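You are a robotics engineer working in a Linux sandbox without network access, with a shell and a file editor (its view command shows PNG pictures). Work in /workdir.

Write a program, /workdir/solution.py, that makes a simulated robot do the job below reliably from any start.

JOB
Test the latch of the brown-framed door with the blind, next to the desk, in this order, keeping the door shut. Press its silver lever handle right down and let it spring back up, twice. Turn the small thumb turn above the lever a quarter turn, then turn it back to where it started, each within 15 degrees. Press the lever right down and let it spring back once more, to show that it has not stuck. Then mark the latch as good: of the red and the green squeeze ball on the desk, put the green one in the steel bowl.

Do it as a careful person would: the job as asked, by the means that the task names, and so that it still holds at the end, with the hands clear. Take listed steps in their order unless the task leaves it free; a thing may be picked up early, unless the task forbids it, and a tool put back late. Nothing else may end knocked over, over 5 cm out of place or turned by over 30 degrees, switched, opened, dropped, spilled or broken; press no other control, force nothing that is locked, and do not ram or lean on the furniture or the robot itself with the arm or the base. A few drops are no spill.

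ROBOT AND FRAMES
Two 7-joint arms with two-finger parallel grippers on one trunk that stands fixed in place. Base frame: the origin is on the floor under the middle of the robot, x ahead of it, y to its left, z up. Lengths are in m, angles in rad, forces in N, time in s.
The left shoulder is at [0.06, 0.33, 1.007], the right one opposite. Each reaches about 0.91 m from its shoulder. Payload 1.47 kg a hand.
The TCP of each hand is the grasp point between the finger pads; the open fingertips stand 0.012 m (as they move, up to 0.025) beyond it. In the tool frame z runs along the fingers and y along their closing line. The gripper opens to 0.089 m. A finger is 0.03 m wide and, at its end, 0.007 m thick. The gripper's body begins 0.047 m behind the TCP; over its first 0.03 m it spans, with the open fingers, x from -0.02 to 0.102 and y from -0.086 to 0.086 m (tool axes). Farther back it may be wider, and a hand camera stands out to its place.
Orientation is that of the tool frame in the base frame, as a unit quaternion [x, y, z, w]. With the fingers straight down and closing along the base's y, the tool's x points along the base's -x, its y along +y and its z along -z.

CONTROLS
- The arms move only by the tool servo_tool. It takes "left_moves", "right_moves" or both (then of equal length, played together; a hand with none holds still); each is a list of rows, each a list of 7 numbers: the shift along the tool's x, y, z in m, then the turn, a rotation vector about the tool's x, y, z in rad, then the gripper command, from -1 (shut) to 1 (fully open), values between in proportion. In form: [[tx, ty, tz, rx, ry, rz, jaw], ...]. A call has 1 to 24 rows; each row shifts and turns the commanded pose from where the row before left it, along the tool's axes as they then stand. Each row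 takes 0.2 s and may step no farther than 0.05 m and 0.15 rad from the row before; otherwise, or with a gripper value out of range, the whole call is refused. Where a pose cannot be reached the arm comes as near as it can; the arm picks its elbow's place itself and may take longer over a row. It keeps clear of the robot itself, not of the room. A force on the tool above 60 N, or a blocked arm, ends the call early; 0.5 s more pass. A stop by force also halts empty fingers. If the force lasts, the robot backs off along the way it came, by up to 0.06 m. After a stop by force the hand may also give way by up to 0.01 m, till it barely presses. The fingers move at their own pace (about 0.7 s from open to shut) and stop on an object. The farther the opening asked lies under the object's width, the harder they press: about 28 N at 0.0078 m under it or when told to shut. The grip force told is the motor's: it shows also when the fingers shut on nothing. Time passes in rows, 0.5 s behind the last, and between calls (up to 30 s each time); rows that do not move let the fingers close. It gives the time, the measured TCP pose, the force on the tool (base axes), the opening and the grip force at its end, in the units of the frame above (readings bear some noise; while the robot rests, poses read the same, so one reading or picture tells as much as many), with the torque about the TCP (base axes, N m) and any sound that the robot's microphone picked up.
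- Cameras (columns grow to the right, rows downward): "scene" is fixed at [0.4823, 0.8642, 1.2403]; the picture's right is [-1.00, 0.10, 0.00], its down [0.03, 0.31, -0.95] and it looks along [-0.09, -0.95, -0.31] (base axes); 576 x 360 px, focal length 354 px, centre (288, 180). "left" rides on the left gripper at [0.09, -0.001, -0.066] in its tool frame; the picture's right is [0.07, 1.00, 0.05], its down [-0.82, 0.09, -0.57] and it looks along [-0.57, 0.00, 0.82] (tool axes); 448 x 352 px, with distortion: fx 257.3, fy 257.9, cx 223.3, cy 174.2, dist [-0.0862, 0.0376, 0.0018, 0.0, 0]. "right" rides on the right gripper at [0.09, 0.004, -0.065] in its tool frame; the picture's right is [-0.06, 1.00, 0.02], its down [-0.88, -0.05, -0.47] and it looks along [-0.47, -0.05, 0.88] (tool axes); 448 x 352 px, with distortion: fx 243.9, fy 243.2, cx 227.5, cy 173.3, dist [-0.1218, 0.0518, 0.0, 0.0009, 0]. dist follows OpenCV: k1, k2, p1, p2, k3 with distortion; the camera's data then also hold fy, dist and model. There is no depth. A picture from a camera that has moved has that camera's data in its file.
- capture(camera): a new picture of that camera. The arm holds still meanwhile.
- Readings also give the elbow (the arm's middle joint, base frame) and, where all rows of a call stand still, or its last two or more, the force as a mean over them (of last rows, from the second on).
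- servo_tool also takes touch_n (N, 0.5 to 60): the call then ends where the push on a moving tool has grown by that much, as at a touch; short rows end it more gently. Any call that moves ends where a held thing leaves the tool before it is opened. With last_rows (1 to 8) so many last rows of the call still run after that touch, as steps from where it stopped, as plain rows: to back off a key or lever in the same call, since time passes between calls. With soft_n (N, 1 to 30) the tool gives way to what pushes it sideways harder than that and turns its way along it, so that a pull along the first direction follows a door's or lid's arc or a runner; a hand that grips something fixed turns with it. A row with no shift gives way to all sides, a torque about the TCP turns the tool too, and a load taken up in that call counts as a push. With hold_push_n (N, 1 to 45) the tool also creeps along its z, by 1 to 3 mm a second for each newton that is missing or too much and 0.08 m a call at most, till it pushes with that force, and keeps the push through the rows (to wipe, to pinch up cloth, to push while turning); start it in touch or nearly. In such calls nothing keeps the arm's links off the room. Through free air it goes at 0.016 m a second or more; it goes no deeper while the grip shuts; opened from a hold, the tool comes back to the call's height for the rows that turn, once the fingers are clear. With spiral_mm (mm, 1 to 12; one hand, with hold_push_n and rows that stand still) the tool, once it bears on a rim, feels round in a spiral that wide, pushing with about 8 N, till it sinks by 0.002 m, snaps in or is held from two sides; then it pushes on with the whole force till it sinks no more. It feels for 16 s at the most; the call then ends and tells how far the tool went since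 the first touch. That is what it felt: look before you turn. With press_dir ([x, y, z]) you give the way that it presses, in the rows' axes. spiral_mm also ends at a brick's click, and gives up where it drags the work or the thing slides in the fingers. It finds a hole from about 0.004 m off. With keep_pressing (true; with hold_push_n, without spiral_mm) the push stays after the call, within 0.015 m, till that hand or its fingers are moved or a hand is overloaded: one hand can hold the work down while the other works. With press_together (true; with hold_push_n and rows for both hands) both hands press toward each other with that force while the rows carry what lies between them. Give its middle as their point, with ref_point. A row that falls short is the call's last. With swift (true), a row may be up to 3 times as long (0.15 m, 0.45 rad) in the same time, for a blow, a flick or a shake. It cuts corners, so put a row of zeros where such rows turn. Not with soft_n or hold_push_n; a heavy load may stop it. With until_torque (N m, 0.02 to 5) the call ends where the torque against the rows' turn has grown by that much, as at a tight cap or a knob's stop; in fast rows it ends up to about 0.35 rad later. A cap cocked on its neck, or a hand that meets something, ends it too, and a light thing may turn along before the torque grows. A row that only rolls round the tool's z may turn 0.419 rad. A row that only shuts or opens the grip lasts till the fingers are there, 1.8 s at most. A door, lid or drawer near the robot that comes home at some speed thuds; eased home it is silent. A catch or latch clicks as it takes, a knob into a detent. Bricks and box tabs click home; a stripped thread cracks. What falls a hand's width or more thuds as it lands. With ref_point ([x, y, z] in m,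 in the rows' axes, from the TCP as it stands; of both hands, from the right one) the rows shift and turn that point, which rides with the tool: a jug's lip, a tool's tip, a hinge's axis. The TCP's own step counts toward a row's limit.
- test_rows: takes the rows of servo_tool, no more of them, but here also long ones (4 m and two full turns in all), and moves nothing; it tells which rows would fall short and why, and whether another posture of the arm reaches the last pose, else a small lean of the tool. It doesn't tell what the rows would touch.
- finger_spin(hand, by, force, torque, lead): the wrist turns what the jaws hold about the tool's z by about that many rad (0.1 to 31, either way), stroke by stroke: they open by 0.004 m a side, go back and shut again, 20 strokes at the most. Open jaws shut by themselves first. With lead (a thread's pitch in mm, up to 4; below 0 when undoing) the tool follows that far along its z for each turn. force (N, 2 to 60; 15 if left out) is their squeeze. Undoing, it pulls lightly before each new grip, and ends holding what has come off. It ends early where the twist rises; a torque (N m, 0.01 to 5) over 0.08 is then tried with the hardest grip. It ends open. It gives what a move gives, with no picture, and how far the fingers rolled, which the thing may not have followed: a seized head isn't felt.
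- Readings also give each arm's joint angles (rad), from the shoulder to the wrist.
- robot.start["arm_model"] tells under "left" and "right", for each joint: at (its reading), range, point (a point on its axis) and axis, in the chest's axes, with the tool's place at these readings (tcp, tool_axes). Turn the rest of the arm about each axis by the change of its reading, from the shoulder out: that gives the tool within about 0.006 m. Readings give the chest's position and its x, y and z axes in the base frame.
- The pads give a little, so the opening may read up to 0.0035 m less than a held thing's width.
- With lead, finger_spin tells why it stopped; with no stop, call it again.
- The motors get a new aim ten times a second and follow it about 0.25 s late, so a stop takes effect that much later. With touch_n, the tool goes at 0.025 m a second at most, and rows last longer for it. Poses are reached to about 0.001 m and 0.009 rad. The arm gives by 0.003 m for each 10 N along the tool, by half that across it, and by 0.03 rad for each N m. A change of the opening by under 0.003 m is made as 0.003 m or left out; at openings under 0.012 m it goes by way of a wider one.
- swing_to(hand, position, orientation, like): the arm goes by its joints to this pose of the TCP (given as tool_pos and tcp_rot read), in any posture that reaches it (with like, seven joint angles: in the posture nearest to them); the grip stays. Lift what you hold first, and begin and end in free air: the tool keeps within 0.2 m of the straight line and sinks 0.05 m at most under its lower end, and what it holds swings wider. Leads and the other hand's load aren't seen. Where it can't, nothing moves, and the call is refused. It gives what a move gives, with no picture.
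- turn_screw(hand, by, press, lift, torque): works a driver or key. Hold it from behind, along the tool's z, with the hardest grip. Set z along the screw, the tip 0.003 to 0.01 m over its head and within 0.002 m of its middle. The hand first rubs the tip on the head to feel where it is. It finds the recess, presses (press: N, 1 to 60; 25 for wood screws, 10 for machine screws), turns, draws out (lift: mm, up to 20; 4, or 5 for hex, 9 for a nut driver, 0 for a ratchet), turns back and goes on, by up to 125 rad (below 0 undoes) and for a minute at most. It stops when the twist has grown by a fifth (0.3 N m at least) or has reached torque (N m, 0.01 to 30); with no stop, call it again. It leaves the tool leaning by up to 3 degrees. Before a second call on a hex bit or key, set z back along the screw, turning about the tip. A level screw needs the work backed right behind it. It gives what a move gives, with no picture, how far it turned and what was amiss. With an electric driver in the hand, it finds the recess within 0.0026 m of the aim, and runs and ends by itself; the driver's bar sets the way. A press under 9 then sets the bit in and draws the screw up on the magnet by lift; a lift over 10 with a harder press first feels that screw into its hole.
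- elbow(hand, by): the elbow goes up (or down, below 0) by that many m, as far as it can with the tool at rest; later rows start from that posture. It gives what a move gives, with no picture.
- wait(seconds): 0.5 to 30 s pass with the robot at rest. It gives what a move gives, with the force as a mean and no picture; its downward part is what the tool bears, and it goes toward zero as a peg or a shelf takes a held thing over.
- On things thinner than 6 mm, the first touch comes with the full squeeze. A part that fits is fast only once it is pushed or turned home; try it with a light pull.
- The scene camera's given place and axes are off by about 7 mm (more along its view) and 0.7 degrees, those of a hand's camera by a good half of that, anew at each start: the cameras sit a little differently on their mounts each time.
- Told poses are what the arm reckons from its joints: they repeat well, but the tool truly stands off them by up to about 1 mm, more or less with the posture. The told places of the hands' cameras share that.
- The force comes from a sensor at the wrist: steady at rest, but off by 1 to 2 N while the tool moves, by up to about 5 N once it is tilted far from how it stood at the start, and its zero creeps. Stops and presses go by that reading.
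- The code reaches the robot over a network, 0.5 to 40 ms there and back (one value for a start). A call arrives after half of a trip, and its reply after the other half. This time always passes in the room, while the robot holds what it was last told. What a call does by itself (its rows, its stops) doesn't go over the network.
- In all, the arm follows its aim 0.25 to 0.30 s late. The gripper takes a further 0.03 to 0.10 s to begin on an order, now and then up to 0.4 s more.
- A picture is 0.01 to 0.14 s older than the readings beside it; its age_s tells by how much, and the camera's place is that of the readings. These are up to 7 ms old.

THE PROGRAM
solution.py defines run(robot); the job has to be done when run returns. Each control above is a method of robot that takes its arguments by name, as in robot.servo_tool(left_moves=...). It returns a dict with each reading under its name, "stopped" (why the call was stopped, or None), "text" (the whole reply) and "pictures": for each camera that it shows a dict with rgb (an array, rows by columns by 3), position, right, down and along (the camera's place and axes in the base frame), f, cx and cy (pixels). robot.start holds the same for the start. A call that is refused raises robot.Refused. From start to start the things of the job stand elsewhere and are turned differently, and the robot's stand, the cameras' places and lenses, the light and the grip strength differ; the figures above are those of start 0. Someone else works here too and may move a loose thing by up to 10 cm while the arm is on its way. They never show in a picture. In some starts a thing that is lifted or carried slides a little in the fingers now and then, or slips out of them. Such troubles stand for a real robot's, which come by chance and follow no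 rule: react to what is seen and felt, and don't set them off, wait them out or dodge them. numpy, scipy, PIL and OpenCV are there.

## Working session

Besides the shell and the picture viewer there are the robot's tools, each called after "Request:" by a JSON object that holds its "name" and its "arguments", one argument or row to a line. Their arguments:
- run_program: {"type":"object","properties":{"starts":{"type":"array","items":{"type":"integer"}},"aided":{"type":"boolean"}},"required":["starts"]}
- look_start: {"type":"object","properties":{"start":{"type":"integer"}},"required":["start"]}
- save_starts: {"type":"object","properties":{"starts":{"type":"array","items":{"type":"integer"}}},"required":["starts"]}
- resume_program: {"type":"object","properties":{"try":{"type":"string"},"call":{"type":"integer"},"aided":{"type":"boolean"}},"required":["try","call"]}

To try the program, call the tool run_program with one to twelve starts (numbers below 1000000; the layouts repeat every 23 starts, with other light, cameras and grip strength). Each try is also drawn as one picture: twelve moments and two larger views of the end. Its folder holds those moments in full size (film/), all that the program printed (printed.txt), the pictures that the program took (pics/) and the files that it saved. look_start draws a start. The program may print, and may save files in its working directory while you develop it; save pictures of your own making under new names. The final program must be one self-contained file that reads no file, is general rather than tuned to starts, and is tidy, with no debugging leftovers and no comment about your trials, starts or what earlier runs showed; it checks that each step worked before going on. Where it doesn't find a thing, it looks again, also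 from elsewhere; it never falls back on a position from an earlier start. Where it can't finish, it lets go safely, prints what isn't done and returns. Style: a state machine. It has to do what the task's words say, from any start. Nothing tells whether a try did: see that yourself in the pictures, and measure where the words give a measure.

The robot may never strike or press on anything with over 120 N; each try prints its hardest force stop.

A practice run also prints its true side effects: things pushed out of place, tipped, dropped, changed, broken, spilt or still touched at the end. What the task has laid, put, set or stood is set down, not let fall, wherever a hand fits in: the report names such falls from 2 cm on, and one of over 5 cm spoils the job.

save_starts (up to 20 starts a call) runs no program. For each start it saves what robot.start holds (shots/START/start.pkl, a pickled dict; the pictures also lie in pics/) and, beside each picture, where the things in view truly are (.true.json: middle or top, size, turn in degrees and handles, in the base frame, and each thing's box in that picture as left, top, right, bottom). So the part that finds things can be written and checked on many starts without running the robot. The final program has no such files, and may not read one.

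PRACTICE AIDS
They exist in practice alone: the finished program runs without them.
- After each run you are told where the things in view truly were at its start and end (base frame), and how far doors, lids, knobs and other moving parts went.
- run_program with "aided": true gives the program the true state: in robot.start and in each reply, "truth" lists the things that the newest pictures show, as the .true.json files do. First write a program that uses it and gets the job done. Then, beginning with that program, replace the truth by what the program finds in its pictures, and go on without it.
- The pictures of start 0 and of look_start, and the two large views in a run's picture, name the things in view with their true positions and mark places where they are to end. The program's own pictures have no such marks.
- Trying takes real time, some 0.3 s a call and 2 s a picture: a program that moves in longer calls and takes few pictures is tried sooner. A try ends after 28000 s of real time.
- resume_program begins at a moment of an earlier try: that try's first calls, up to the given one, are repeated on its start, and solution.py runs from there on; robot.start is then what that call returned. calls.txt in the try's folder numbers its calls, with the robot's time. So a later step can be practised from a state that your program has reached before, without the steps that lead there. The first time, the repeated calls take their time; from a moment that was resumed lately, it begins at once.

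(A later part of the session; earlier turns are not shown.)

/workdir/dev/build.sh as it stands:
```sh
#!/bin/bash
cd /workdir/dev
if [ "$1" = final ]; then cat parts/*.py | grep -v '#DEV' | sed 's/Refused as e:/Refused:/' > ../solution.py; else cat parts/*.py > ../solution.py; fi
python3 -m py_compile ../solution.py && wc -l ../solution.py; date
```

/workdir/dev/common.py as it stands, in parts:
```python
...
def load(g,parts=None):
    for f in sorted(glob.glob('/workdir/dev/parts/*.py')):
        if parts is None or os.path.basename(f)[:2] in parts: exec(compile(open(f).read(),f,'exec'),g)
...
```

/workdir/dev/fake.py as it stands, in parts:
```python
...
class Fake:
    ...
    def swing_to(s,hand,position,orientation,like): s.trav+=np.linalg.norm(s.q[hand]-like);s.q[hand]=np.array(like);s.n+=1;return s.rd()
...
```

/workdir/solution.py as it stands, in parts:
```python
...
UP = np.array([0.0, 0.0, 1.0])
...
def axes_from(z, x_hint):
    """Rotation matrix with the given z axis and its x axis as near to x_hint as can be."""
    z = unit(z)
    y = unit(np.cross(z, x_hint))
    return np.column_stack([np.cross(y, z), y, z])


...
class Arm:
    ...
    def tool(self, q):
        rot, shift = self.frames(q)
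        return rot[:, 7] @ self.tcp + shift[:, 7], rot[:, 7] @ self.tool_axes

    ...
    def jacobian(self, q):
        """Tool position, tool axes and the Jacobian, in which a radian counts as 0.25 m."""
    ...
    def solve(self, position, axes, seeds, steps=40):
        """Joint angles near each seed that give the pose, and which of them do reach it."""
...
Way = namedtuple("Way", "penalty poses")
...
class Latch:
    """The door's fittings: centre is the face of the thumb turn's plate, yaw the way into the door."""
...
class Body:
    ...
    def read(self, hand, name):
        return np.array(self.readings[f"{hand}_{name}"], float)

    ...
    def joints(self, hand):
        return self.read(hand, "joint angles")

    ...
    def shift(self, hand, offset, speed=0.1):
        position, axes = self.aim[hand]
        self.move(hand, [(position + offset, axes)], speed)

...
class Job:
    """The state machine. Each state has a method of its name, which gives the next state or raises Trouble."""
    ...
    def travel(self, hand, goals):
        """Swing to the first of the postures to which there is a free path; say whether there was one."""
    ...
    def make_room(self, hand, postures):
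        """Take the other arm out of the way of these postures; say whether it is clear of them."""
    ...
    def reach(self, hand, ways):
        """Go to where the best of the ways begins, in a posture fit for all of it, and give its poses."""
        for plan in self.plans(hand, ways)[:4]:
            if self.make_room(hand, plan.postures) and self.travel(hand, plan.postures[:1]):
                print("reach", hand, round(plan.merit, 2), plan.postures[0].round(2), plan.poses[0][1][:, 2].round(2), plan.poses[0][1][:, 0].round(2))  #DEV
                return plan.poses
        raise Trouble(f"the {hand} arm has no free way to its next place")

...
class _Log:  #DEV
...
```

View /workdir/runs/010_start14/film.png

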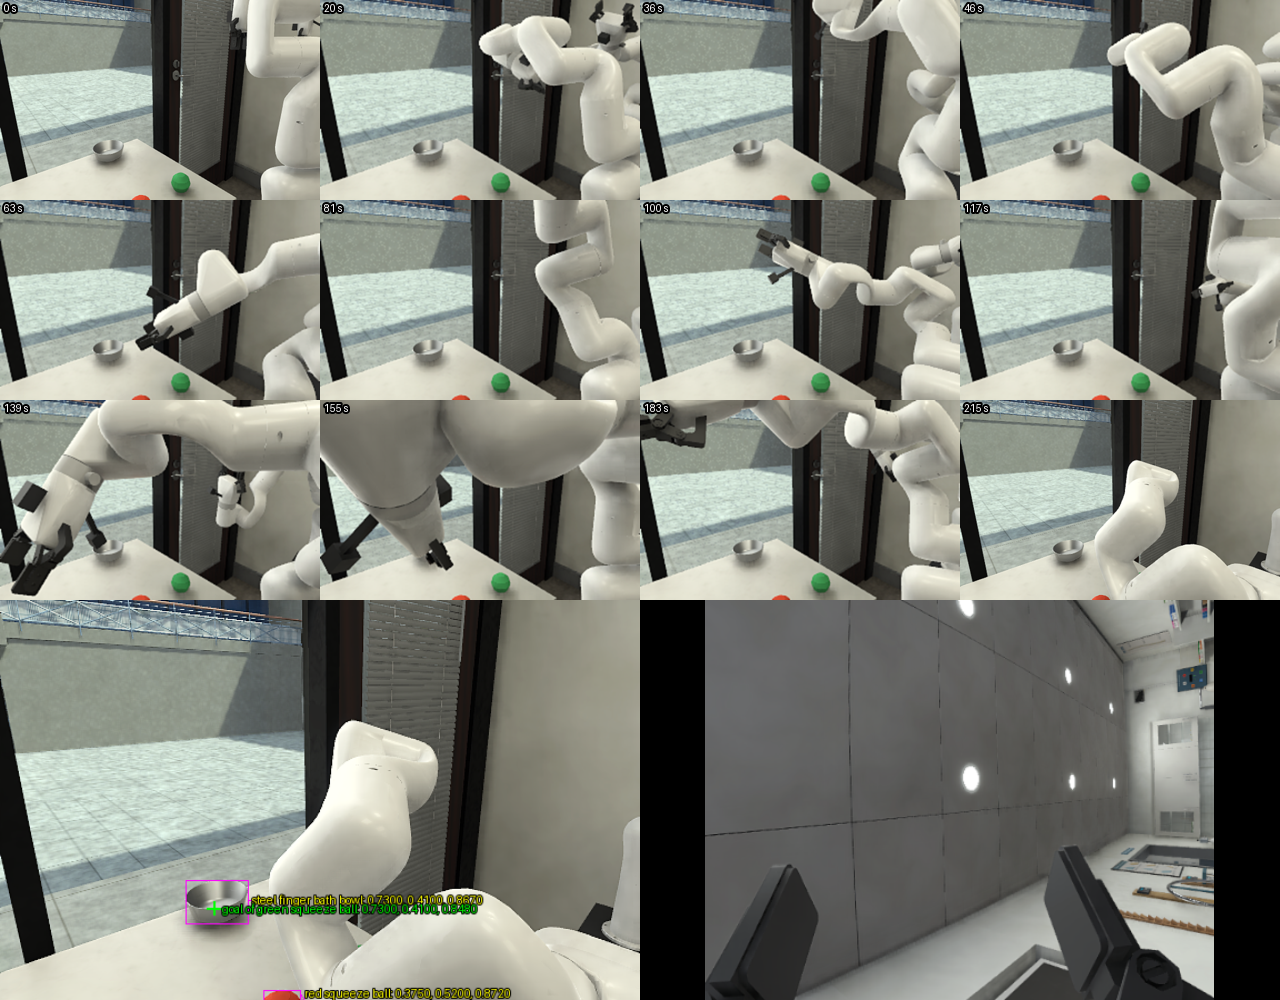

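```bash
cd /workdir/dev; python3 - <<'E'
import pickle
log=pickle.load(open('../runs/010_start14/log.pkl','rb'))
for i in (8,9,10,11): print(log[i][1]);print(log[i][2]['text'][:900]);print()
E
```

```text
{'hand': 'right', 'position': [0.6248521857817684, 0.0845826267075277, 1.015752751654006], 'like': [-0.3868835528858261, 1.0074528771939966, 1.5226904487186421, 1.708883983256011, -1.6965633358070533, 0.9703450202820675, 1.7740909456939875], 'orientation': [0.9154657518521825, -0.1125858387572566, 0.3227448154650561, -0.21232680044561053]}
t: 11.8
left_tool_pos: [0.2851, 0.1957, 1.2195]
left_tcp_rot: [0.736, -0.33, -0.568, 0.164]
left_contact_force: [0.1, 0.7, -0.1]
left_wrist_torque: [-0.04, -0.01, 0.07]
left_opening: 0.089
left_grip_force: 0.0
left_joint angles: [0.288, 0.236, 0.0, 1.332, 0.44, 2.806, -0.239]
left_elbow: [0.1739, 0.2959, 1.2799]
right_tool_pos: [0.6252, 0.0834, 1.0149]
right_tcp_rot: [0.915, -0.115, 0.323, -0.212]
right_contact_force: [0.5, -0.5, 0.2]
right_wrist_torque: [0.04, 0.07, 0.07]
right_opening: 0.089
right_grip_force: 0.1
right_joint angles: [-0.382, 0.949, 1.471, 1.709, -1.649, 0.918, 1.784]
right_elbow: [0.3031, -0.3719, 1.1731]
chest position: [-0.0, 0.0001, 1.007]
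chest axes: [[1.0, 0.0, 0.0], [0.0, 1.0, 0.0], [0.0, 0.0, 1.0]]

{'hand': 'right', 'position': [0.6863251417114435, -0.056875909110453926, 1.3355102717356095], 'like': [-0.7648719054507114, 1.068377035696404, 1.8802178580083004, 1.574379090309846, -2.056393785183589, 0.4669743436651249, 1.2442312673930016], 'orientation': [0.6981386528971154, 0.0989948584613302, 0.6445497655970672, -0.2955639338586287]}
t: 14.2
left_tool_pos: [0.2851, 0.1957, 1.2195]
left_tcp_rot: [0.736, -0.33, -0.568, 0.164]
left_contact_force: [0.1, 0.4, -0.2]
left_wrist_torque: [-0.04, 0.0, 0.05]
left_opening: 0.089
left_grip_force: 0.0
left_joint angles: [0.288, 0.236, 0.0, 1.333, 0.44, 2.806, -0.239]
left_elbow: [0.1739, 0.2959, 1.2799]
right_tool_pos: [0.6861, -0.0559, 1.3357]
right_tcp_rot: [0.698, 0.099, 0.644, -0.296]
right_contact_force: [0.7, 0.1, 0.1]
right_wrist_torque: [0.0, 0.02, 0.07]
right_opening: 0.089
right_grip_force: 0.2
right_joint angles: [-0.812, 0.653, 1.52, 1.487, -1.927, 0.101, 1.564]
right_elbow: [0.222, -0.4242, 1.238]
chest position: [-0.0, 0.0001, 1.007]
chest axes: [[1.0, 0.0, 0.0], [0.0, 1.0, 0.0], [0.0, 0.0, 1.0]]

{'hand': 'right', 'position': [0.43799415293140487, 0.062160693481046136, 1.3959021643926466], 'like': [-0.6154914814096976, 1.3318984601206685, 2.169737676960509, 1.9118683235139793, -2.3434896518419004, 0.33879990247485176, 1.165342387188671], 'orientation': [0.5003761358581571, 0.3032332998559663, 0.6704422059396268, -0.45626805390792785]}
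t: 16.2
left_tool_pos: [0.2851, 0.1956, 1.2195]
left_tcp_rot: [0.735, -0.33, -0.569, 0.164]
left_contact_force: [0.2, 0.6, 0.1]
left_wrist_torque: [-0.04, -0.03, 0.06]
left_opening: 0.089
left_grip_force: 0.0
left_joint angles: [0.288, 0.236, 0.0, 1.333, 0.44, 2.806, -0.239]
left_elbow: [0.1739, 0.2959, 1.2799]
right_tool_pos: [0.4378, 0.0627, 1.3963]
right_tcp_rot: [0.5, 0.304, 0.671, -0.456]
right_contact_force: [0.4, 1.3, -0.3]
right_wrist_torque: [0.12, -0.02, 0.01]
right_opening: 0.089
right_grip_force: 0.0
right_joint angles: [-0.086, -0.087, 0.517, 1.953, -0.841, -0.951, 0.942]
right_elbow: [0.0819, -0.3059, 1.3029]
chest position: [-0.0, 0.0001, 1.007]
chest axes: [[1.0, -0.0001, 0.0], [0.0001, 1.0, 0.0], [0.0, 0.0, 1.0]]

{'hand': 'right', 'position': [0.1887858309393125, -0.012155353899502508, 1.4459123968038203], 'like': [-0.46611105736868375, 1.595419884544933, 2.4592574959127176, 2.2493575567181128, -2.630585518500211, 0.2106254612845786, 1.0864535069843404], 'orientation': [0.20103410859177515, 0.38251372614910994, 0.7213889090083564, -0.5411714870999464]}
t: 19.6
left_tool_pos: [0.2851, 0.1957, 1.2195]
left_tcp_rot: [0.736, -0.33, -0.568, 0.165]
left_contact_force: [0.1, 0.5, 0.0]
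left_wrist_torque: [-0.04, -0.02, 0.04]
left_opening: 0.089
left_grip_force: 0.0
left_joint angles: [0.288, 0.236, 0.0, 1.333, 0.44, 2.806, -0.239]
left_elbow: [0.1739, 0.2959, 1.2799]
right_tool_pos: [0.1886, -0.0111, 1.4461]
right_tcp_rot: [0.203, 0.381, 0.721, -0.542]
right_contact_force: [0.7, 1.9, -0.2]
right_wrist_torque: [0.21, -0.03, 0.14]
right_opening: 0.089
right_grip_force: 0.0
right_joint angles: [-1.876, 0.513, 2.71, 2.374, -0.829, -1.236, 0.339]
right_elbow: [0.0498, -0.4339, 1.286]
chest position: [-0.0, 0.0001, 1.007]
chest axes: [[1.0, 0.0, 0.0], [0.0, 1.0, 0.0], [0.0, 0.0, 1.0]]
```

```bash
cd /workdir/dev; cat > exp4.py <<'E'
def run(robot):
    import pickle
    np.set_printoptions(precision=2,suppress=True,linewidth=200)
    r=_Log(robot);j=Job(r);b=j.body
    j.latch=Latch([0.827,-0.1634,1.2169],np.radians(-5),.073,.074);j.desk=.85
    def sw(h,q):
        p,R=(a[0] for a in b.arms[h].tool(q[None]))
        try:
            b.readings.update(r.swing_to(hand=h,position=p.tolist(),orientation=Rotation.from_matrix(R).as_quat().tolist(),like=q.tolist()));b.aim[h]=(p,R)
            return f"{b.joints(h)} {np.linalg.norm(b.joints(h)-q):.2f} {b.read(h,'contact_force')}"
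        except r.Refused as e: return str(e)
    try:
        for h,m in (('right',np.ones(7)),('left',np.array([-1,1,-1,1,-1,1,-1]))):
            arm=b.arms[h]
            q=np.array([-0.086,-0.087,0.517,1.953,-0.841,-0.951,0.942])*m;goal=np.array([-0.615,1.332,2.17,1.912,-2.343,0.339,1.165])*m
            j.make_room(h,np.array([q,goal]));j.travel(h,q[None])
            p,R=(a[0] for a in arm.tool(q[None]));N0=goal-q
            for i in range(16):
                for _ in range(5):
                    N=np.linalg.svd(arm.jacobian(q[None])[2][0])[2][-1];N*=np.sign(N@N0);N0=N;q=arm.solve(p,R,(q+.06*N)[None])[0][0]
                print(h[0],q,sw(h,q))
        h='left'
        pose=(np.array([.55,.3,.95]),axes_from(-UP,[-1,0,0]))
        j.desk=.8;j.reach(h,[Way(0,[pose])])
        for z in (.9,.88,.87,.86,.855,.85,.847):
            q=b.arms[h].solve(np.array([.55,.3,z]),pose[1],b.joints(h)[None])[0][0];print(z,sw(h,q))
        b.shift(h,.1*UP)
    finally: pickle.dump(r.log,open('log.pkl','wb'))
E
cat parts/*.py exp4.py > ../solution.py
```

```text
(no output)
```

Request:
{"name": "run_program", "arguments": {
  "starts": [14],
  "aided": true
}}

```text
start 14: the program ran to its end; ended at 68 s after 59 calls; force stops 0; side effects: none; picture: runs/011_start14/film.png
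truly, at the start (base frame, m): courtyard door lever middle [0.784, -0.2, 1.144], turned to -0.0 degrees (shut 0.0, open 40.0); courtyard door thumb turn middle [0.849, -0.139, 1.216], turned to -0.0 degrees (shut 0.0, open 90.0); green squeeze ball middle [0.361, 0.353, 0.872]; steel finger bath bowl middle [0.73, 0.41, 0.867], turned -9.0 degrees
truly, at the end (base frame, m): courtyard door thumb turn middle [0.849, -0.139, 1.216], turned to -0.0 degrees (shut 0.0, open 90.0); green squeeze ball middle [0.361, 0.353, 0.872]; steel finger bath bowl middle [0.73, 0.41, 0.867], turned -9.0 degrees; red squeeze ball middle [0.375, 0.52, 0.872]; right desk drawer middle [0.403, 0.591, 0.754], slid to -0.0 (shut 0.0, open 0.352)
truly, parts that move: courtyard door lever turns from 0 (shut) to 40 (open) degrees: -0 at the start, -0 to -0 on the way, -0 at the end; courtyard door thumb turn turns from 0 (shut) to 90 (open) degrees: -0 at the start, -0 to -0 on the way, -0 at the end; courtyard door turns from 0 (shut) to 80 (open) degrees: 0 at the start, 0 to 0 on the way, 0 at the end; right desk drawer slides from 0 (shut) to 352 (open) mm: -0 at the start, -0 to -0 on the way, -0 at the end
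 0.5  1.  -0.3]
r [-2.36 -1.61  0.22  1.79  0.42 -1.5   3.06] [-0.48 -0.12  0.87  1.95 -0.83 -0.99  0.99] 3.51 [ 0.5  1.3 -0.2]
l [ 0.31 -0.1  -0.72  1.95  0.84 -0.97 -0.97] [ 0.26 -0.1  -0.68  1.95  0.84 -0.96 -0.96] 0.06 [ 0.1 -0.2 -0.2]
l [ 0.53 -0.12 -0.91  1.94  0.83 -0.99 -1.  ] [ 0.54 -0.13 -0.93  1.94  0.83 -0.99 -1.  ] 0.02 [-0.1  0.3 -0.2]
l [ 0.75 -0.17 -1.09  1.93  0.83 -1.03 -1.06] [ 0.63 -0.14 -1.    1.94  0.83 -1.01 -1.02] 0.16 [ 0.   0.3 -0.2]
l [ 0.97 -0.27 -1.22  1.91  0.8  -1.1  -1.16] [ 0.87 -0.22 -1.17  1.92  0.81 -1.06 -1.1 ] 0.14 [-0.1  0.3 -0.3]
l [ 1.14 -0.42 -1.26  1.88  0.75 -1.2  -1.3 ] [ 1.06 -0.35 -1.25  1.9   0.77 -1.15 -1.23] 0.14 [ 0.2  0.3 -0.3]
l [ 1.26 -0.59 -1.23  1.85  0.67 -1.3  -1.47] [ 1.21 -0.51 -1.25  1.87  0.71 -1.26 -1.4 ] 0.13 [-0.2  0.3 -0.3]
l [ 1.38 -0.75 -1.17  1.83  0.58 -1.4  -1.64] [ 1.15 -0.45 -1.26  1.88  0.73 -1.22 -1.33] 0.55 [ 0.1  0.  -0.2]
l [ 1.48 -0.9  -1.09  1.8   0.47 -1.48 -1.81] [ 1.09 -0.38 -1.25  1.89  0.76 -1.17 -1.26] 0.97 [ 0.   0.1 -0.1]
l [ 1.59 -1.05 -1.    1.78  0.35 -1.54 -1.99] [ 1.01 -0.3  -1.24  1.91  0.79 -1.12 -1.19] 1.40 [ 0.   0.1 -0.2]
l [ 1.7  -1.18 -0.89  1.77  0.22 -1.58 -2.17] [ 0.93 -0.25 -1.21  1.92  0.81 -1.08 -1.13] 1.80 [ 0.1  0.1 -0.4]
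l [ 1.81 -1.29 -0.78  1.76  0.09 -1.6  -2.35] [ 0.85 -0.21 -1.16  1.93  0.81 -1.06 -1.09] 2.16 [ 0.1  0.  -0.2]
l [ 1.93 -1.4  -0.65  1.76 -0.04 -1.6  -2.53] [ 0.74 -0.17 -1.09  1.93  0.82 -1.03 -1.05] 2.52 [-0.1  0.  -0.2]
l [ 2.06 -1.48 -0.52  1.76 -0.17 -1.59 -2.7 ] [ 0.65 -0.15 -1.02  1.94  0.83 -1.01 -1.03] 2.86 [-0.1  0.1 -0.1]
l [ 2.2  -1.55 -0.38  1.78 -0.29 -1.56 -2.88] [ 0.58 -0.14 -0.96  1.94  0.83 -1.   -1.01] 3.17 [ 0.3 -0.3 -0.1]
l [ 2.35 -1.6  -0.23  1.79 -0.41 -1.51 -3.04] [ 0.58 -0.13 -0.96  1.94  0.83 -1.   -1.01] 3.43 [ 0.   0.1 -0.2]
l [ 2.36 -1.61 -0.22  1.79 -0.42 -1.5  -3.06] [ 0.58 -0.13 -0.96  1.94  0.84 -1.   -1.01] 3.46 [ 0.1  0.1 -0.1]
reach left 1.79 [ 1.9  -0.54 -1.63  1.96 -0.58  1.21 -2.65] [-0. -0. -1.] [-1.  0.  0.]
0.9 [ 1.96 -0.63 -1.71  2.02 -0.7   1.13 -2.58] 0.05 [ 0.1  0.  -0.1]
0.88 [ 1.98 -0.67 -1.74  2.04 -0.76  1.11 -2.54] 0.05 [0.1 0.  0.3]
0.87 [ 1.99 -0.7  -1.75  2.05 -0.8   1.1  -2.52] 0.04 [ 0.1 -0.3  0.1]
0.86 [ 2.   -0.74 -1.76  2.05 -0.83  1.1  -2.5 ] 0.04 [ 0.  -0.2  0.3]
0.855 [ 2.   -0.76 -1.76  2.05 -0.87  1.1  -2.48] 0.04 [0.1 0.1 0. ]
0.85 [ 2.   -0.79 -1.76  2.05 -0.89  1.11 -2.47] 0.03 [-0.5  0.2  4. ]
0.847 [ 2.   -0.8  -1.75  2.05 -0.9   1.12 -2.46] 0.03 [-2.5  0.9  9.8]
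```

```bash
cd /workdir/dev; ./build.sh; cat ../runs/011_start14/printed.txt
```

```text
1367 ../solution.py
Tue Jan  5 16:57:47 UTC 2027
r [-0.31 -0.1   0.72  1.95 -0.84 -0.97  0.97] [-0.23 -0.09  0.66  1.95 -0.83 -0.96  0.95] 0.10 [0.8 1.  0.1]
r [-0.53 -0.12  0.91  1.94 -0.83 -0.99  1.  ] [-0.46 -0.12  0.86  1.95 -0.83 -0.98  0.98] 0.09 [ 0.5  0.9 -0.4]
r [-0.75 -0.17  1.09  1.93 -0.83 -1.03  1.06] [-0.66 -0.15  1.03  1.94 -0.82 -1.01  1.02] 0.12 [ 0.6  1.  -0.2]
r [-0.97 -0.27  1.22  1.91 -0.8  -1.1   1.16] [-0.87 -0.21  1.18  1.92 -0.81 -1.06  1.09] 0.14 [ 0.9  1.2 -0.2]
r [-1.14 -0.42  1.26  1.88 -0.75 -1.2   1.3 ] [-1.07 -0.35  1.26  1.9  -0.77 -1.15  1.23] 0.14 [ 0.4  1.3 -0.1]
r [-1.26 -0.59  1.23  1.85 -0.67 -1.3   1.47] [-1.21 -0.51  1.25  1.87 -0.71 -1.26  1.39] 0.14 [0.5 1.  0. ]
r [-1.38 -0.75  1.17  1.83 -0.58 -1.4   1.64] [-1.16 -0.45  1.26  1.88 -0.73 -1.22  1.33] 0.54 [0.7 0.8 0.1]
r [-1.48 -0.9   1.09  1.8  -0.47 -1.48  1.81] [-1.09 -0.37  1.26  1.9  -0.76 -1.17  1.25] 0.98 [0.6 1.  0. ]
r [-1.59 -1.05  1.    1.78 -0.35 -1.54  1.99] [-1.01 -0.3   1.24  1.91 -0.79 -1.12  1.18] 1.41 [ 0.8  0.8 -0.2]
r [-1.7  -1.18  0.89  1.77 -0.22 -1.58  2.17] [-0.92 -0.24  1.2   1.92 -0.81 -1.08  1.12] 1.81 [ 0.5  0.7 -0.1]
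r [-1.81 -1.29  0.78  1.76 -0.09 -1.6   2.35] [-0.82 -0.2   1.14  1.93 -0.82 -1.05  1.08] 2.19 [ 0.3  1.2 -0.1]
r [-1.93 -1.4   0.65  1.76  0.04 -1.6   2.53] [-0.74 -0.17  1.09  1.93 -0.82 -1.03  1.05] 2.53 [ 0.6  1.  -0.4]
r [-2.06 -1.48  0.52  1.76  0.17 -1.59  2.7 ] [-0.66 -0.15  1.02  1.94 -0.83 -1.01  1.03] 2.85 [ 0.4  1.2 -0.1]
r [-2.2  -1.55  0.38  1.77  0.29 -1.56  2.87] [-0.59 -0.14  0.96  1.94 -0.83 -1.    1.01] 3.17 [ 0.5  1.1 -0.4]
r [-2.35 -1.6   0.23  1.79  0.41 -1.51  3.04] [-0.59 -0.14  0.96  1.94 -0.83 -1.    1.01] 3.42 [ 0.5  1.  -0.3]
r [-2.36 -1.61  0.22  1.79  0.42 -1.5   3.06] [-0.48 -0.12  0.87  1.95 -0.83 -0.99  0.99] 3.51 [ 0.5  1.3 -0.2]
l [ 0.31 -0.1  -0.72  1.95  0.84 -0.97 -0.97] [ 0.26 -0.1  -0.68  1.95  0.84 -0.96 -0.96] 0.06 [ 0.1 -0.2 -0.2]
l [ 0.53 -0.12 -0.91  1.94  0.83 -0.99 -1.  ] [ 0.54 -0.13 -0.93  1.94  0.83 -0.99 -1.  ] 0.02 [-0.1  0.3 -0.2]
l [ 0.75 -0.17 -1.09  1.93  0.83 -1.03 -1.06] [ 0.63 -0.14 -1.    1.94  0.83 -1.01 -1.02] 0.16 [ 0.   0.3 -0.2]
l [ 0.97 -0.27 -1.22  1.91  0.8  -1.1  -1.16] [ 0.87 -0.22 -1.17  1.92  0.81 -1.06 -1.1 ] 0.14 [-0.1  0.3 -0.3]
l [ 1.14 -0.42 -1.26  1.88  0.75 -1.2  -1.3 ] [ 1.06 -0.35 -1.25  1.9   0.77 -1.15 -1.23] 0.14 [ 0.2  0.3 -0.3]
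l [ 1.26 -0.59 -1.23  1.85  0.67 -1.3  -1.47] [ 1.21 -0.51 -1.25  1.87  0.71 -1.26 -1.4 ] 0.13 [-0.2  0.3 -0.3]
l [ 1.38 -0.75 -1.17  1.83  0.58 -1.4  -1.64] [ 1.15 -0.45 -1.26  1.88  0.73 -1.22 -1.33] 0.55 [ 0.1  0.  -0.2]
l [ 1.48 -0.9  -1.09  1.8   0.47 -1.48 -1.81] [ 1.09 -0.38 -1.25  1.89  0.76 -1.17 -1.26] 0.97 [ 0.   0.1 -0.1]
l [ 1.59 -1.05 -1.    1.78  0.35 -1.54 -1.99] [ 1.01 -0.3  -1.24  1.91  0.79 -1.12 -1.19] 1.40 [ 0.   0.1 -0.2]
l [ 1.7  -1.18 -0.89  1.77  0.22 -1.58 -2.17] [ 0.93 -0.25 -1.21  1.92  0.81 -1.08 -1.13] 1.80 [ 0.1  0.1 -0.4]
l [ 1.81 -1.29 -0.78  1.76  0.09 -1.6  -2.35] [ 0.85 -0.21 -1.16  1.93  0.81 -1.06 -1.09] 2.16 [ 0.1  0.  -0.2]
l [ 1.93 -1.4  -0.65  1.76 -0.04 -1.6  -2.53] [ 0.74 -0.17 -1.09  1.93  0.82 -1.03 -1.05] 2.52 [-0.1  0.  -0.2]
l [ 2.06 -1.48 -0.52  1.76 -0.17 -1.59 -2.7 ] [ 0.65 -0.15 -1.02  1.94  0.83 -1.01 -1.03] 2.86 [-0.1  0.1 -0.1]
l [ 2.2  -1.55 -0.38  1.78 -0.29 -1.56 -2.88] [ 0.58 -0.14 -0.96  1.94  0.83 -1.   -1.01] 3.17 [ 0.3 -0.3 -0.1]
l [ 2.35 -1.6  -0.23  1.79 -0.41 -1.51 -3.04] [ 0.58 -0.13 -0.96  1.94  0.83 -1.   -1.01] 3.43 [ 0.   0.1 -0.2]
l [ 2.36 -1.61 -0.22  1.79 -0.42 -1.5  -3.06] [ 0.58 -0.13 -0.96  1.94  0.84 -1.   -1.01] 3.46 [ 0.1  0.1 -0.1]
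reach left 1.79 [ 1.9  -0.54 -1.63  1.96 -0.58  1.21 -2.65] [-0. -0. -1.] [-1.  0.  0.]
0.9 [ 1.96 -0.63 -1.71  2.02 -0.7   1.13 -2.58] 0.05 [ 0.1  0.  -0.1]
0.88 [ 1.98 -0.67 -1.74  2.04 -0.76  1.11 -2.54] 0.05 [0.1 0.  0.3]
0.87 [ 1.99 -0.7  -1.75  2.05 -0.8   1.1  -2.52] 0.04 [ 0.1 -0.3  0.1]
0.86 [ 2.   -0.74 -1.76  2.05 -0.83  1.1  -2.5 ] 0.04 [ 0.  -0.2  0.3]
0.855 [ 2.   -0.76 -1.76  2.05 -0.87  1.1  -2.48] 0.04 [0.1 0.1 0. ]
0.85 [ 2.   -0.79 -1.76  2.05 -0.89  1.11 -2.47] 0.03 [-0.5  0.2  4. ]
0.847 [ 2.   -0.8  -1.75  2.05 -0.9   1.12 -2.46] 0.03 [-2.5  0.9  9.8]
```

```bash
cd /workdir/dev; cat build.sh; wc -l parts/*; cat parts/00_head.py parts/10_arm.py
```

```text
#!/bin/bash
cd /workdir/dev
if [ "$1" = final ]; then cat parts/*.py | grep -v '#DEV' | sed 's/Refused as e:/Refused:/' > ../solution.py; else cat parts/*.py > ../solution.py; fi
python3 -m py_compile ../solution.py && wc -l ../solution.py; date
   68 parts/00_head.py
  265 parts/10_arm.py
   86 parts/20_view.py
  181 parts/30_latch.py
   68 parts/40_desk.py
   91 parts/50_body.py
   78 parts/60_ways.py
  514 parts/70_job.py
   16 parts/80_dev.py
 1367 total
"""Test the door latch (lever twice, thumb turn there and back, lever once), then put the green ball in the bowl."""

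import copy
import enum
import functools
import itertools
from collections import namedtuple

import cv2
import numpy as np
from scipy import ndimage, optimize, signal
from scipy.spatial.transform import Rotation

HANDS = ("left", "right")
UP = np.array([0.0, 0.0, 1.0])
FULL_OPENING = 0.089
FINGER_TIP = 0.025         # how far nearly shut fingers reach beyond the TCP
FINGER_HALF_WIDTH = 0.015
FINGER_THICKNESS = 0.007


class Trouble(Exception):
    """A step did not work."""


# ---------------------------------------------------------------- geometry

def unit(v):
    v = np.asarray(v, float)
    return v / np.linalg.norm(v, axis=-1, keepdims=True)


def turn(axis, angle):
    return Rotation.from_rotvec(unit(axis) * angle).as_matrix()


def rotvec(matrix):
    return Rotation.from_matrix(matrix).as_rotvec()


def heading(yaw):
    return np.array([np.cos(yaw), np.sin(yaw), 0.0])


def axes_from(z, x_hint):
    """Rotation matrix with the given z axis and its x axis as near to x_hint as can be."""
    z = unit(z)
    y = unit(np.cross(z, x_hint))
    return np.column_stack([np.cross(y, z), y, z])


def in_steps(poses, shift, angle):
    """The poses after the first, with enough between them that no step is longer than shift or angle."""
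    for (p0, r0), (p1, r1) in zip(poses, poses[1:]):
        twist = rotvec(r0.T @ r1)
        count = int(max(np.linalg.norm(p1 - p0) / shift, np.linalg.norm(twist) / angle)) + 1
        for part in np.arange(1, count + 1) / count:
            yield p0 + part * (p1 - p0), r0 @ Rotation.from_rotvec(part * twist).as_matrix()


def level_distance(a, b):
    return np.linalg.norm((a - b)[..., :2], axis=-1)


def other(hand):
    return HANDS[1 - HANDS.index(hand)]


# ---------------------------------------------------------------- arm model and planning

# Capsules round the right arm's links with all joints at zero: link, ends (from the shoulder), radius.
LINK_CAPSULES = [
    (0, (0, 0, -0.25), (0, 0, 0), 0.048),
    (1, (0, 0, 0), (0, 0.09, 0), 0.048),
    (2, (0, 0.095, 0), (0, 0.085, 0.115), 0.043),
    (2, (0, 0.08, 0.115), (0, 0, 0.115), 0.047),
    (2, (0, 0, 0.115), (0, 0, 0.2), 0.047),
    (3, (0, 0, 0.2), (0.0525, 0, 0.293), 0.046),
    (3, (0.0525, 0.005, 0.293), (0.0525, -0.08, 0.293), 0.046),
    (4, (0.0525, -0.085, 0.293), (-0.025, -0.075, 0.385), 0.041),
    (4, (-0.025, -0.07, 0.385), (-0.025, 0, 0.385), 0.044),
    (4, (-0.025, 0, 0.385), (-0.025, 0, 0.48), 0.042),
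    (5, (-0.025, 0, 0.48), (-0.025, -0.05, 0.55), 0.039),
    (5, (-0.025, -0.05, 0.55), (-0.025, -0.05, 0.6355), 0.041),
    (6, (-0.025, 0, 0.6355), (-0.101, 0, 0.63), 0.042),
    (6, (-0.101, 0, 0.63), (-0.101, 0, 0.72), 0.042),
]
# Capsules round the hand, in the tool frame: body, camera, plug, knuckles and open fingers.
HAND_CAPSULES = [
    ((0, 0, -0.15), (0, 0, -0.085), 0.045),
    ((0.04, 0, -0.11), (0.092, 0, -0.07), 0.022),
    ((-0.045, 0, -0.115), (-0.045, 0, -0.09), 0.02),
    ((0, 0.066, -0.065), (0, -0.066, -0.065), 0.021),
    ((0, 0.046, -0.035), (0, 0.046, 0), 0.016),
    ((0, -0.046, -0.035), (0, -0.046, 0), 0.016),
    ((0, 0, -0.02), (0, 0, 0.01), 0.016),
]
# The robot's mast and head, and the plate that carries the arms, in the base frame.
TRUNK_CAPSULES = [((-0.085, 0, 0.74), (-0.085, 0, 1.5), 0.035), ((-0.1, 0, 1.55), (-0.02, 0, 1.53), 0.075)]
TRUNK_PLATE = (np.array([0.01, 0.0, 0.37]), np.array([0.155, 0.46, 0.37]))


def beads(a, b, radius):
    """Centres of spheres that fill a capsule."""
    count = int(np.ceil(np.linalg.norm(np.subtract(b, a)) / radius)) + 1
    return np.linspace(a, b, max(count, 2))


def box_distance(points, centre, half):
    d = np.abs(points - centre) - half
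    return np.linalg.norm(np.maximum(d, 0), axis=-1) + np.minimum(d.max(-1), 0)


def sphere_distance(points, centres, radii):
    """Distance of each point from the nearest of the spheres."""
    squared = (points ** 2).sum(-1)[..., None] + (centres ** 2).sum(-1) - 2 * points @ centres.T
    return (np.sqrt(np.maximum(squared, 0)) - radii).min(-1)


class Arm:
    """Kinematics and a sphere model of one arm. Joint angles come as arrays of shape (n, 7)."""

    def __init__(self, hand, start):
        model = start["arm_model"][hand]
        chest = np.array(start["chest position"])
        self.hand = hand
        self.low, self.high = np.array(model["range"]).T
        self.axes, self.points = unit(model["axis"]), np.array(model["point"]) + chest
        rot, shift = (a[0] for a in self.frames(-np.array([model["at"]])))
        self.axes = np.einsum("kij,kj->ki", rot[:7], self.axes)
        self.points = np.einsum("kij,kj->ki", rot[:7], self.points) + shift[:7]
        self.tcp = rot[7] @ (np.array(model["tcp"]) + chest) + shift[7]
        self.tool_axes = Rotation.from_matrix(rot[7] @ np.array(model["tool_axes"]).T).as_matrix()

        mirror = np.array([1, -1 if hand == "left" else 1, 1])
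        spheres = [(link, self.points[0] + c * mirror, r) for link, a, b, r in LINK_CAPSULES for c in beads(a, b, r)]
        spheres += [(7, self.tcp + self.tool_axes @ c, r) for a, b, r in HAND_CAPSULES for c in beads(a, b, r)]
        self.link, self.centres, self.radii = (np.array(column) for column in zip(*spheres))

    def frames(self, q):
        rot, shift = np.tile(np.eye(3), (len(q), 8, 1, 1)), np.zeros((len(q), 8, 3))
        for j, (axis, point) in enumerate(zip(self.axes, self.points)):
            k = np.cross(np.eye(3), axis)
            step = np.eye(3) + np.sin(q[:, j, None, None]) * k + (1 - np.cos(q[:, j, None, None])) * (k @ k)
            rot[:, j + 1] = rot[:, j] @ step
            shift[:, j + 1] = shift[:, j] + (rot[:, j] - rot[:, j + 1]) @ point
        return rot, shift

    def tool(self, q):
        rot, shift = self.frames(q)
        return rot[:, 7] @ self.tcp + shift[:, 7], rot[:, 7] @ self.tool_axes

    def spheres(self, q):
        rot, shift = self.frames(q)
        return np.einsum("nsij,sj->nsi", rot[:, self.link], self.centres) + shift[:, self.link]

    def jacobian(self, q):
        """Tool position, tool axes and the Jacobian, in which a radian counts as 0.25 m."""
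        rot, shift = self.frames(q)
        tcp = rot[:, 7] @ self.tcp + shift[:, 7]
        axes = np.einsum("nkij,kj->nki", rot[:, :7], self.axes)
        points = np.einsum("nkij,kj->nki", rot[:, :7], self.points) + shift[:, :7]
        columns = np.concatenate([np.cross(axes, tcp[:, None] - points), 0.25 * axes], axis=2)
        return tcp, rot[:, 7] @ self.tool_axes, columns.transpose(0, 2, 1)

    def solve(self, position, axes, seeds, steps=40):
        """Joint angles near each seed that give the pose, and which of them do reach it."""
        q = np.array(seeds, float)
        for _ in range(steps):
            tcp, rot, jac = self.jacobian(q)
            error = np.hstack([position - tcp, 0.25 * rotvec(axes @ rot.transpose(0, 2, 1))])
            reached = np.linalg.norm(error, axis=1) < 1e-3
            if reached.all():
                break
            gram = jac @ jac.transpose(0, 2, 1) + 2e-4 * np.eye(6)
            step = np.einsum("nij,ni->nj", jac, np.linalg.solve(gram, error[..., None])[..., 0])
            step /= np.maximum(1, np.abs(step).max(1, keepdims=True) / 0.5)
            q = np.clip(q + step, self.low + 0.03, self.high - 0.03)
        return q, reached

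    def may_reach(self, pose):
        """A quick test that the wrist is not too far from the shoulder."""
        x, y, z = pose[1].T @ (pose[0] - self.points[0])
        wrist = self.tool_axes.T @ (self.tcp - self.points[5])
        length = np.linalg.norm(np.diff(self.points[[0, 3, 5]], axis=0), axis=1).sum()
        return np.hypot(np.hypot(x, y) - np.hypot(*wrist[:2]), z - wrist[2]) < length

    def random(self, rng, count):
        return rng.uniform(self.low + 0.15, self.high - 0.15, (count, 7))

    def ease(self, q):
        """From 0 at a joint's end or a singular posture to 1 well away from both."""
        to_limit = np.minimum(q - self.low, self.high - q).min(1)
        agility = np.linalg.svd(self.jacobian(q)[2], compute_uv=False)[:, -1]
        return np.minimum(1, np.minimum(to_limit / 0.4, agility / 0.07))

    def self_clearance(self, centres):
        gaps = []
        for near, far in ((self.link <= 3, self.link >= 6), (self.link <= 1, self.link == 5)):
            gaps.append(self._least_gap(centres, near, far))
        gaps.append(self._least_gap(centres, (self.link == 4) | (self.link == 5), self.link == 7) + 0.015)
        return np.min(gaps, axis=0)

    def _least_gap(self, centres, first, second):
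        distance = np.linalg.norm(centres[:, first, None] - centres[:, None, second], axis=-1)
        return (distance - self.radii[first, None] - self.radii[second]).min((1, 2))


# One way to do a step: how much less it is liked, and its tool poses, of which the first is in free air.
Way = namedtuple("Way", "penalty poses")
Plan = namedtuple("Plan", "merit postures poses")


class Planner:
    """Postures and joint paths for one arm that keep off the robot and off the given obstacles.

    An obstacle is a function that gives the distance of points from it.
    """

    def __init__(self, arm, obstacles, rng):
        self.arm, self.obstacles, self.rng = arm, obstacles, rng
        trunk = [(c, r) for a, b, r in TRUNK_CAPSULES for c in beads(a, b, r)]
        self.trunk = [np.array(column) for column in zip(*trunk)]

    def gaps(self, q, at_work=False):
        """The free room round each moving sphere. A hand at work may come as near to things as it must."""
        centres = self.arm.spheres(q)
        room = np.min([obstacle(centres) for obstacle in self.obstacles], axis=0)
        if at_work:
            room[:, self.arm.link == 7] = np.inf
        trunk = np.minimum(sphere_distance(centres, *self.trunk), box_distance(centres, *TRUNK_PLATE))
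        gaps = (np.minimum(room, trunk) - self.arm.radii)[:, self.arm.link > 0]
        return np.column_stack([gaps, self.arm.self_clearance(centres) + 0.01])

    def plans(self, ways, now):
        """Plans for any of the ways, best first: roomy, easy for the joints and near the present posture."""
        plans = []
        for way in sorted(ways, key=lambda way: way.penalty):
            if plans and plans[0].merit > 1.9 - way.penalty:
                break
            seeds = np.vstack([now, now + self.rng.normal(0, 0.5, (40, 7)), self.arm.random(self.rng, 110)])
            found = self._follow(way, seeds, now)
            if found:
                seeds = np.repeat([plan.postures[0] for plan in found[:4]], 10, axis=0)
                found += self._follow(way, seeds + self.rng.normal(0, 0.25, seeds.shape), now)[:1]
            plans = sorted(plans + found, key=lambda plan: -plan.merit)
        return plans

    def _follow(self, way, seeds, now):
        """The best plans that begin near the seeds and get through all of the way's poses."""
        q, reached = self.arm.solve(*way.poses[0], seeds)
        tracks = q[reached][:, None]
        for pose in in_steps(way.poses, 0.08, 0.42):
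            if not len(tracks):
                break
            q, reached = self.arm.solve(*pose, tracks[:, -1], 10)
            smooth = np.abs(q - tracks[:, -1]).max(1) < 0.9
            tracks = np.concatenate([tracks, q[:, None]], axis=1)[reached & smooth]
        if not len(tracks):
            return []
        q = tracks.reshape(-1, 7)
        gap = np.minimum(self.gaps(tracks[:, 0]).min(1) + 0.01, self.gaps(q, True).reshape(len(tracks), -1).min(1))
        ease = self.arm.ease(q).reshape(len(tracks), -1).min(1)
        merit = np.minimum(gap / 0.055, 1) + ease - 0.06 * np.linalg.norm(tracks[:, 0] - now, axis=1) - way.penalty
        usable = [i for i in np.argsort(-merit) if gap[i] > 0.018 and ease[i] > 0.15]
        return [Plan(merit[i], tracks[i], way.poses) for i in usable[:6]]

    def aside(self, now):
        """Postures near the present one with room all round, best first."""
        spread = self.rng.uniform(0.1, 0.9, (3000, 1))
        q = np.clip(now + spread * self.rng.normal(size=(3000, 7)), self.arm.low + 0.3, self.arm.high - 0.3)
        gap = np.concatenate([self.gaps(part).min(1) for part in np.split(q, 20)])
        merit = np.minimum(gap / 0.06, 1) + 0.3 * self.arm.ease(q) - 0.12 * np.linalg.norm(q - now, axis=1)
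        return q[np.argsort(-merit)[:4]]

    def path(self, start, goal):
        """Corners of a free joint path, or None. A part that starts or ends close to something may not go closer."""
        ends = np.array([start, goal])
        end_gaps = self.gaps(ends)

        def free_part(a, b, margin):
            q = np.linspace(a, b, int(np.abs(b - a).max() / 0.04) + 2)
            from_ends = np.linalg.norm(q[:, None] - ends, axis=-1)[..., None]
            needed = np.minimum(margin, (end_gaps - 0.004 + 0.02 * from_ends).min(1))
            blocked = np.flatnonzero((self.gaps(q) < needed).any(1))
            return (q[max(blocked[0] - 3, 0)], False) if len(blocked) else (b, True)

        for margin in (0.045, 0.03, 0.018):
            test = functools.partial(free_part, margin=margin)
            corners = self._connect(start, goal, test)
            if corners:
                return self._shorten(corners, test)
        return None

    def _connect(self, start, goal, free_part):
        """Two random trees that grow toward each other."""
        if free_part(start, goal)[1]:
            return [start, goal]
        trees = [[[start]], [[goal]]]

        def grow(tree, target, reach):
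            branch = tree[int(np.argmin(np.linalg.norm([b[-1] - target for b in tree], axis=1)))]
            way = target - branch[-1]
            tip, arrived = free_part(branch[-1], branch[-1] + way * min(1, reach / (np.linalg.norm(way) + 1e-9)))
            if arrived or np.abs(tip - branch[-1]).max() > 0.03:
                tree.append(branch + [tip])
                return tree[-1], arrived
            return branch, False

        for attempt in range(400):
            side = attempt % 2
            target = start + self.rng.uniform() * (goal - start) + self.rng.normal(0, 0.4 + attempt / 300, 7)
            mine, _ = grow(trees[side], np.clip(target, self.arm.low + 0.15, self.arm.high - 0.15), 1.0)
            theirs, joined = grow(trees[1 - side], mine[-1], np.inf)
            if joined:
                corners = mine + theirs[-2::-1]
                return corners[::-1] if side else corners
        return None

    def _shorten(self, corners, free_part):
        for _ in range(4):
            i = 0
            while i < len(corners) - 2:
                if free_part(corners[i], corners[i + 2])[1]:
                    del corners[i + 1]
                    continue
                nearer = 0.7 * corners[i + 1] + 0.15 * (corners[i] + corners[i + 2])
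                if free_part(corners[i], nearer)[1] and free_part(nearer, corners[i + 2])[1]:
                    corners[i + 1] = nearer
                i += 1
        return corners
```

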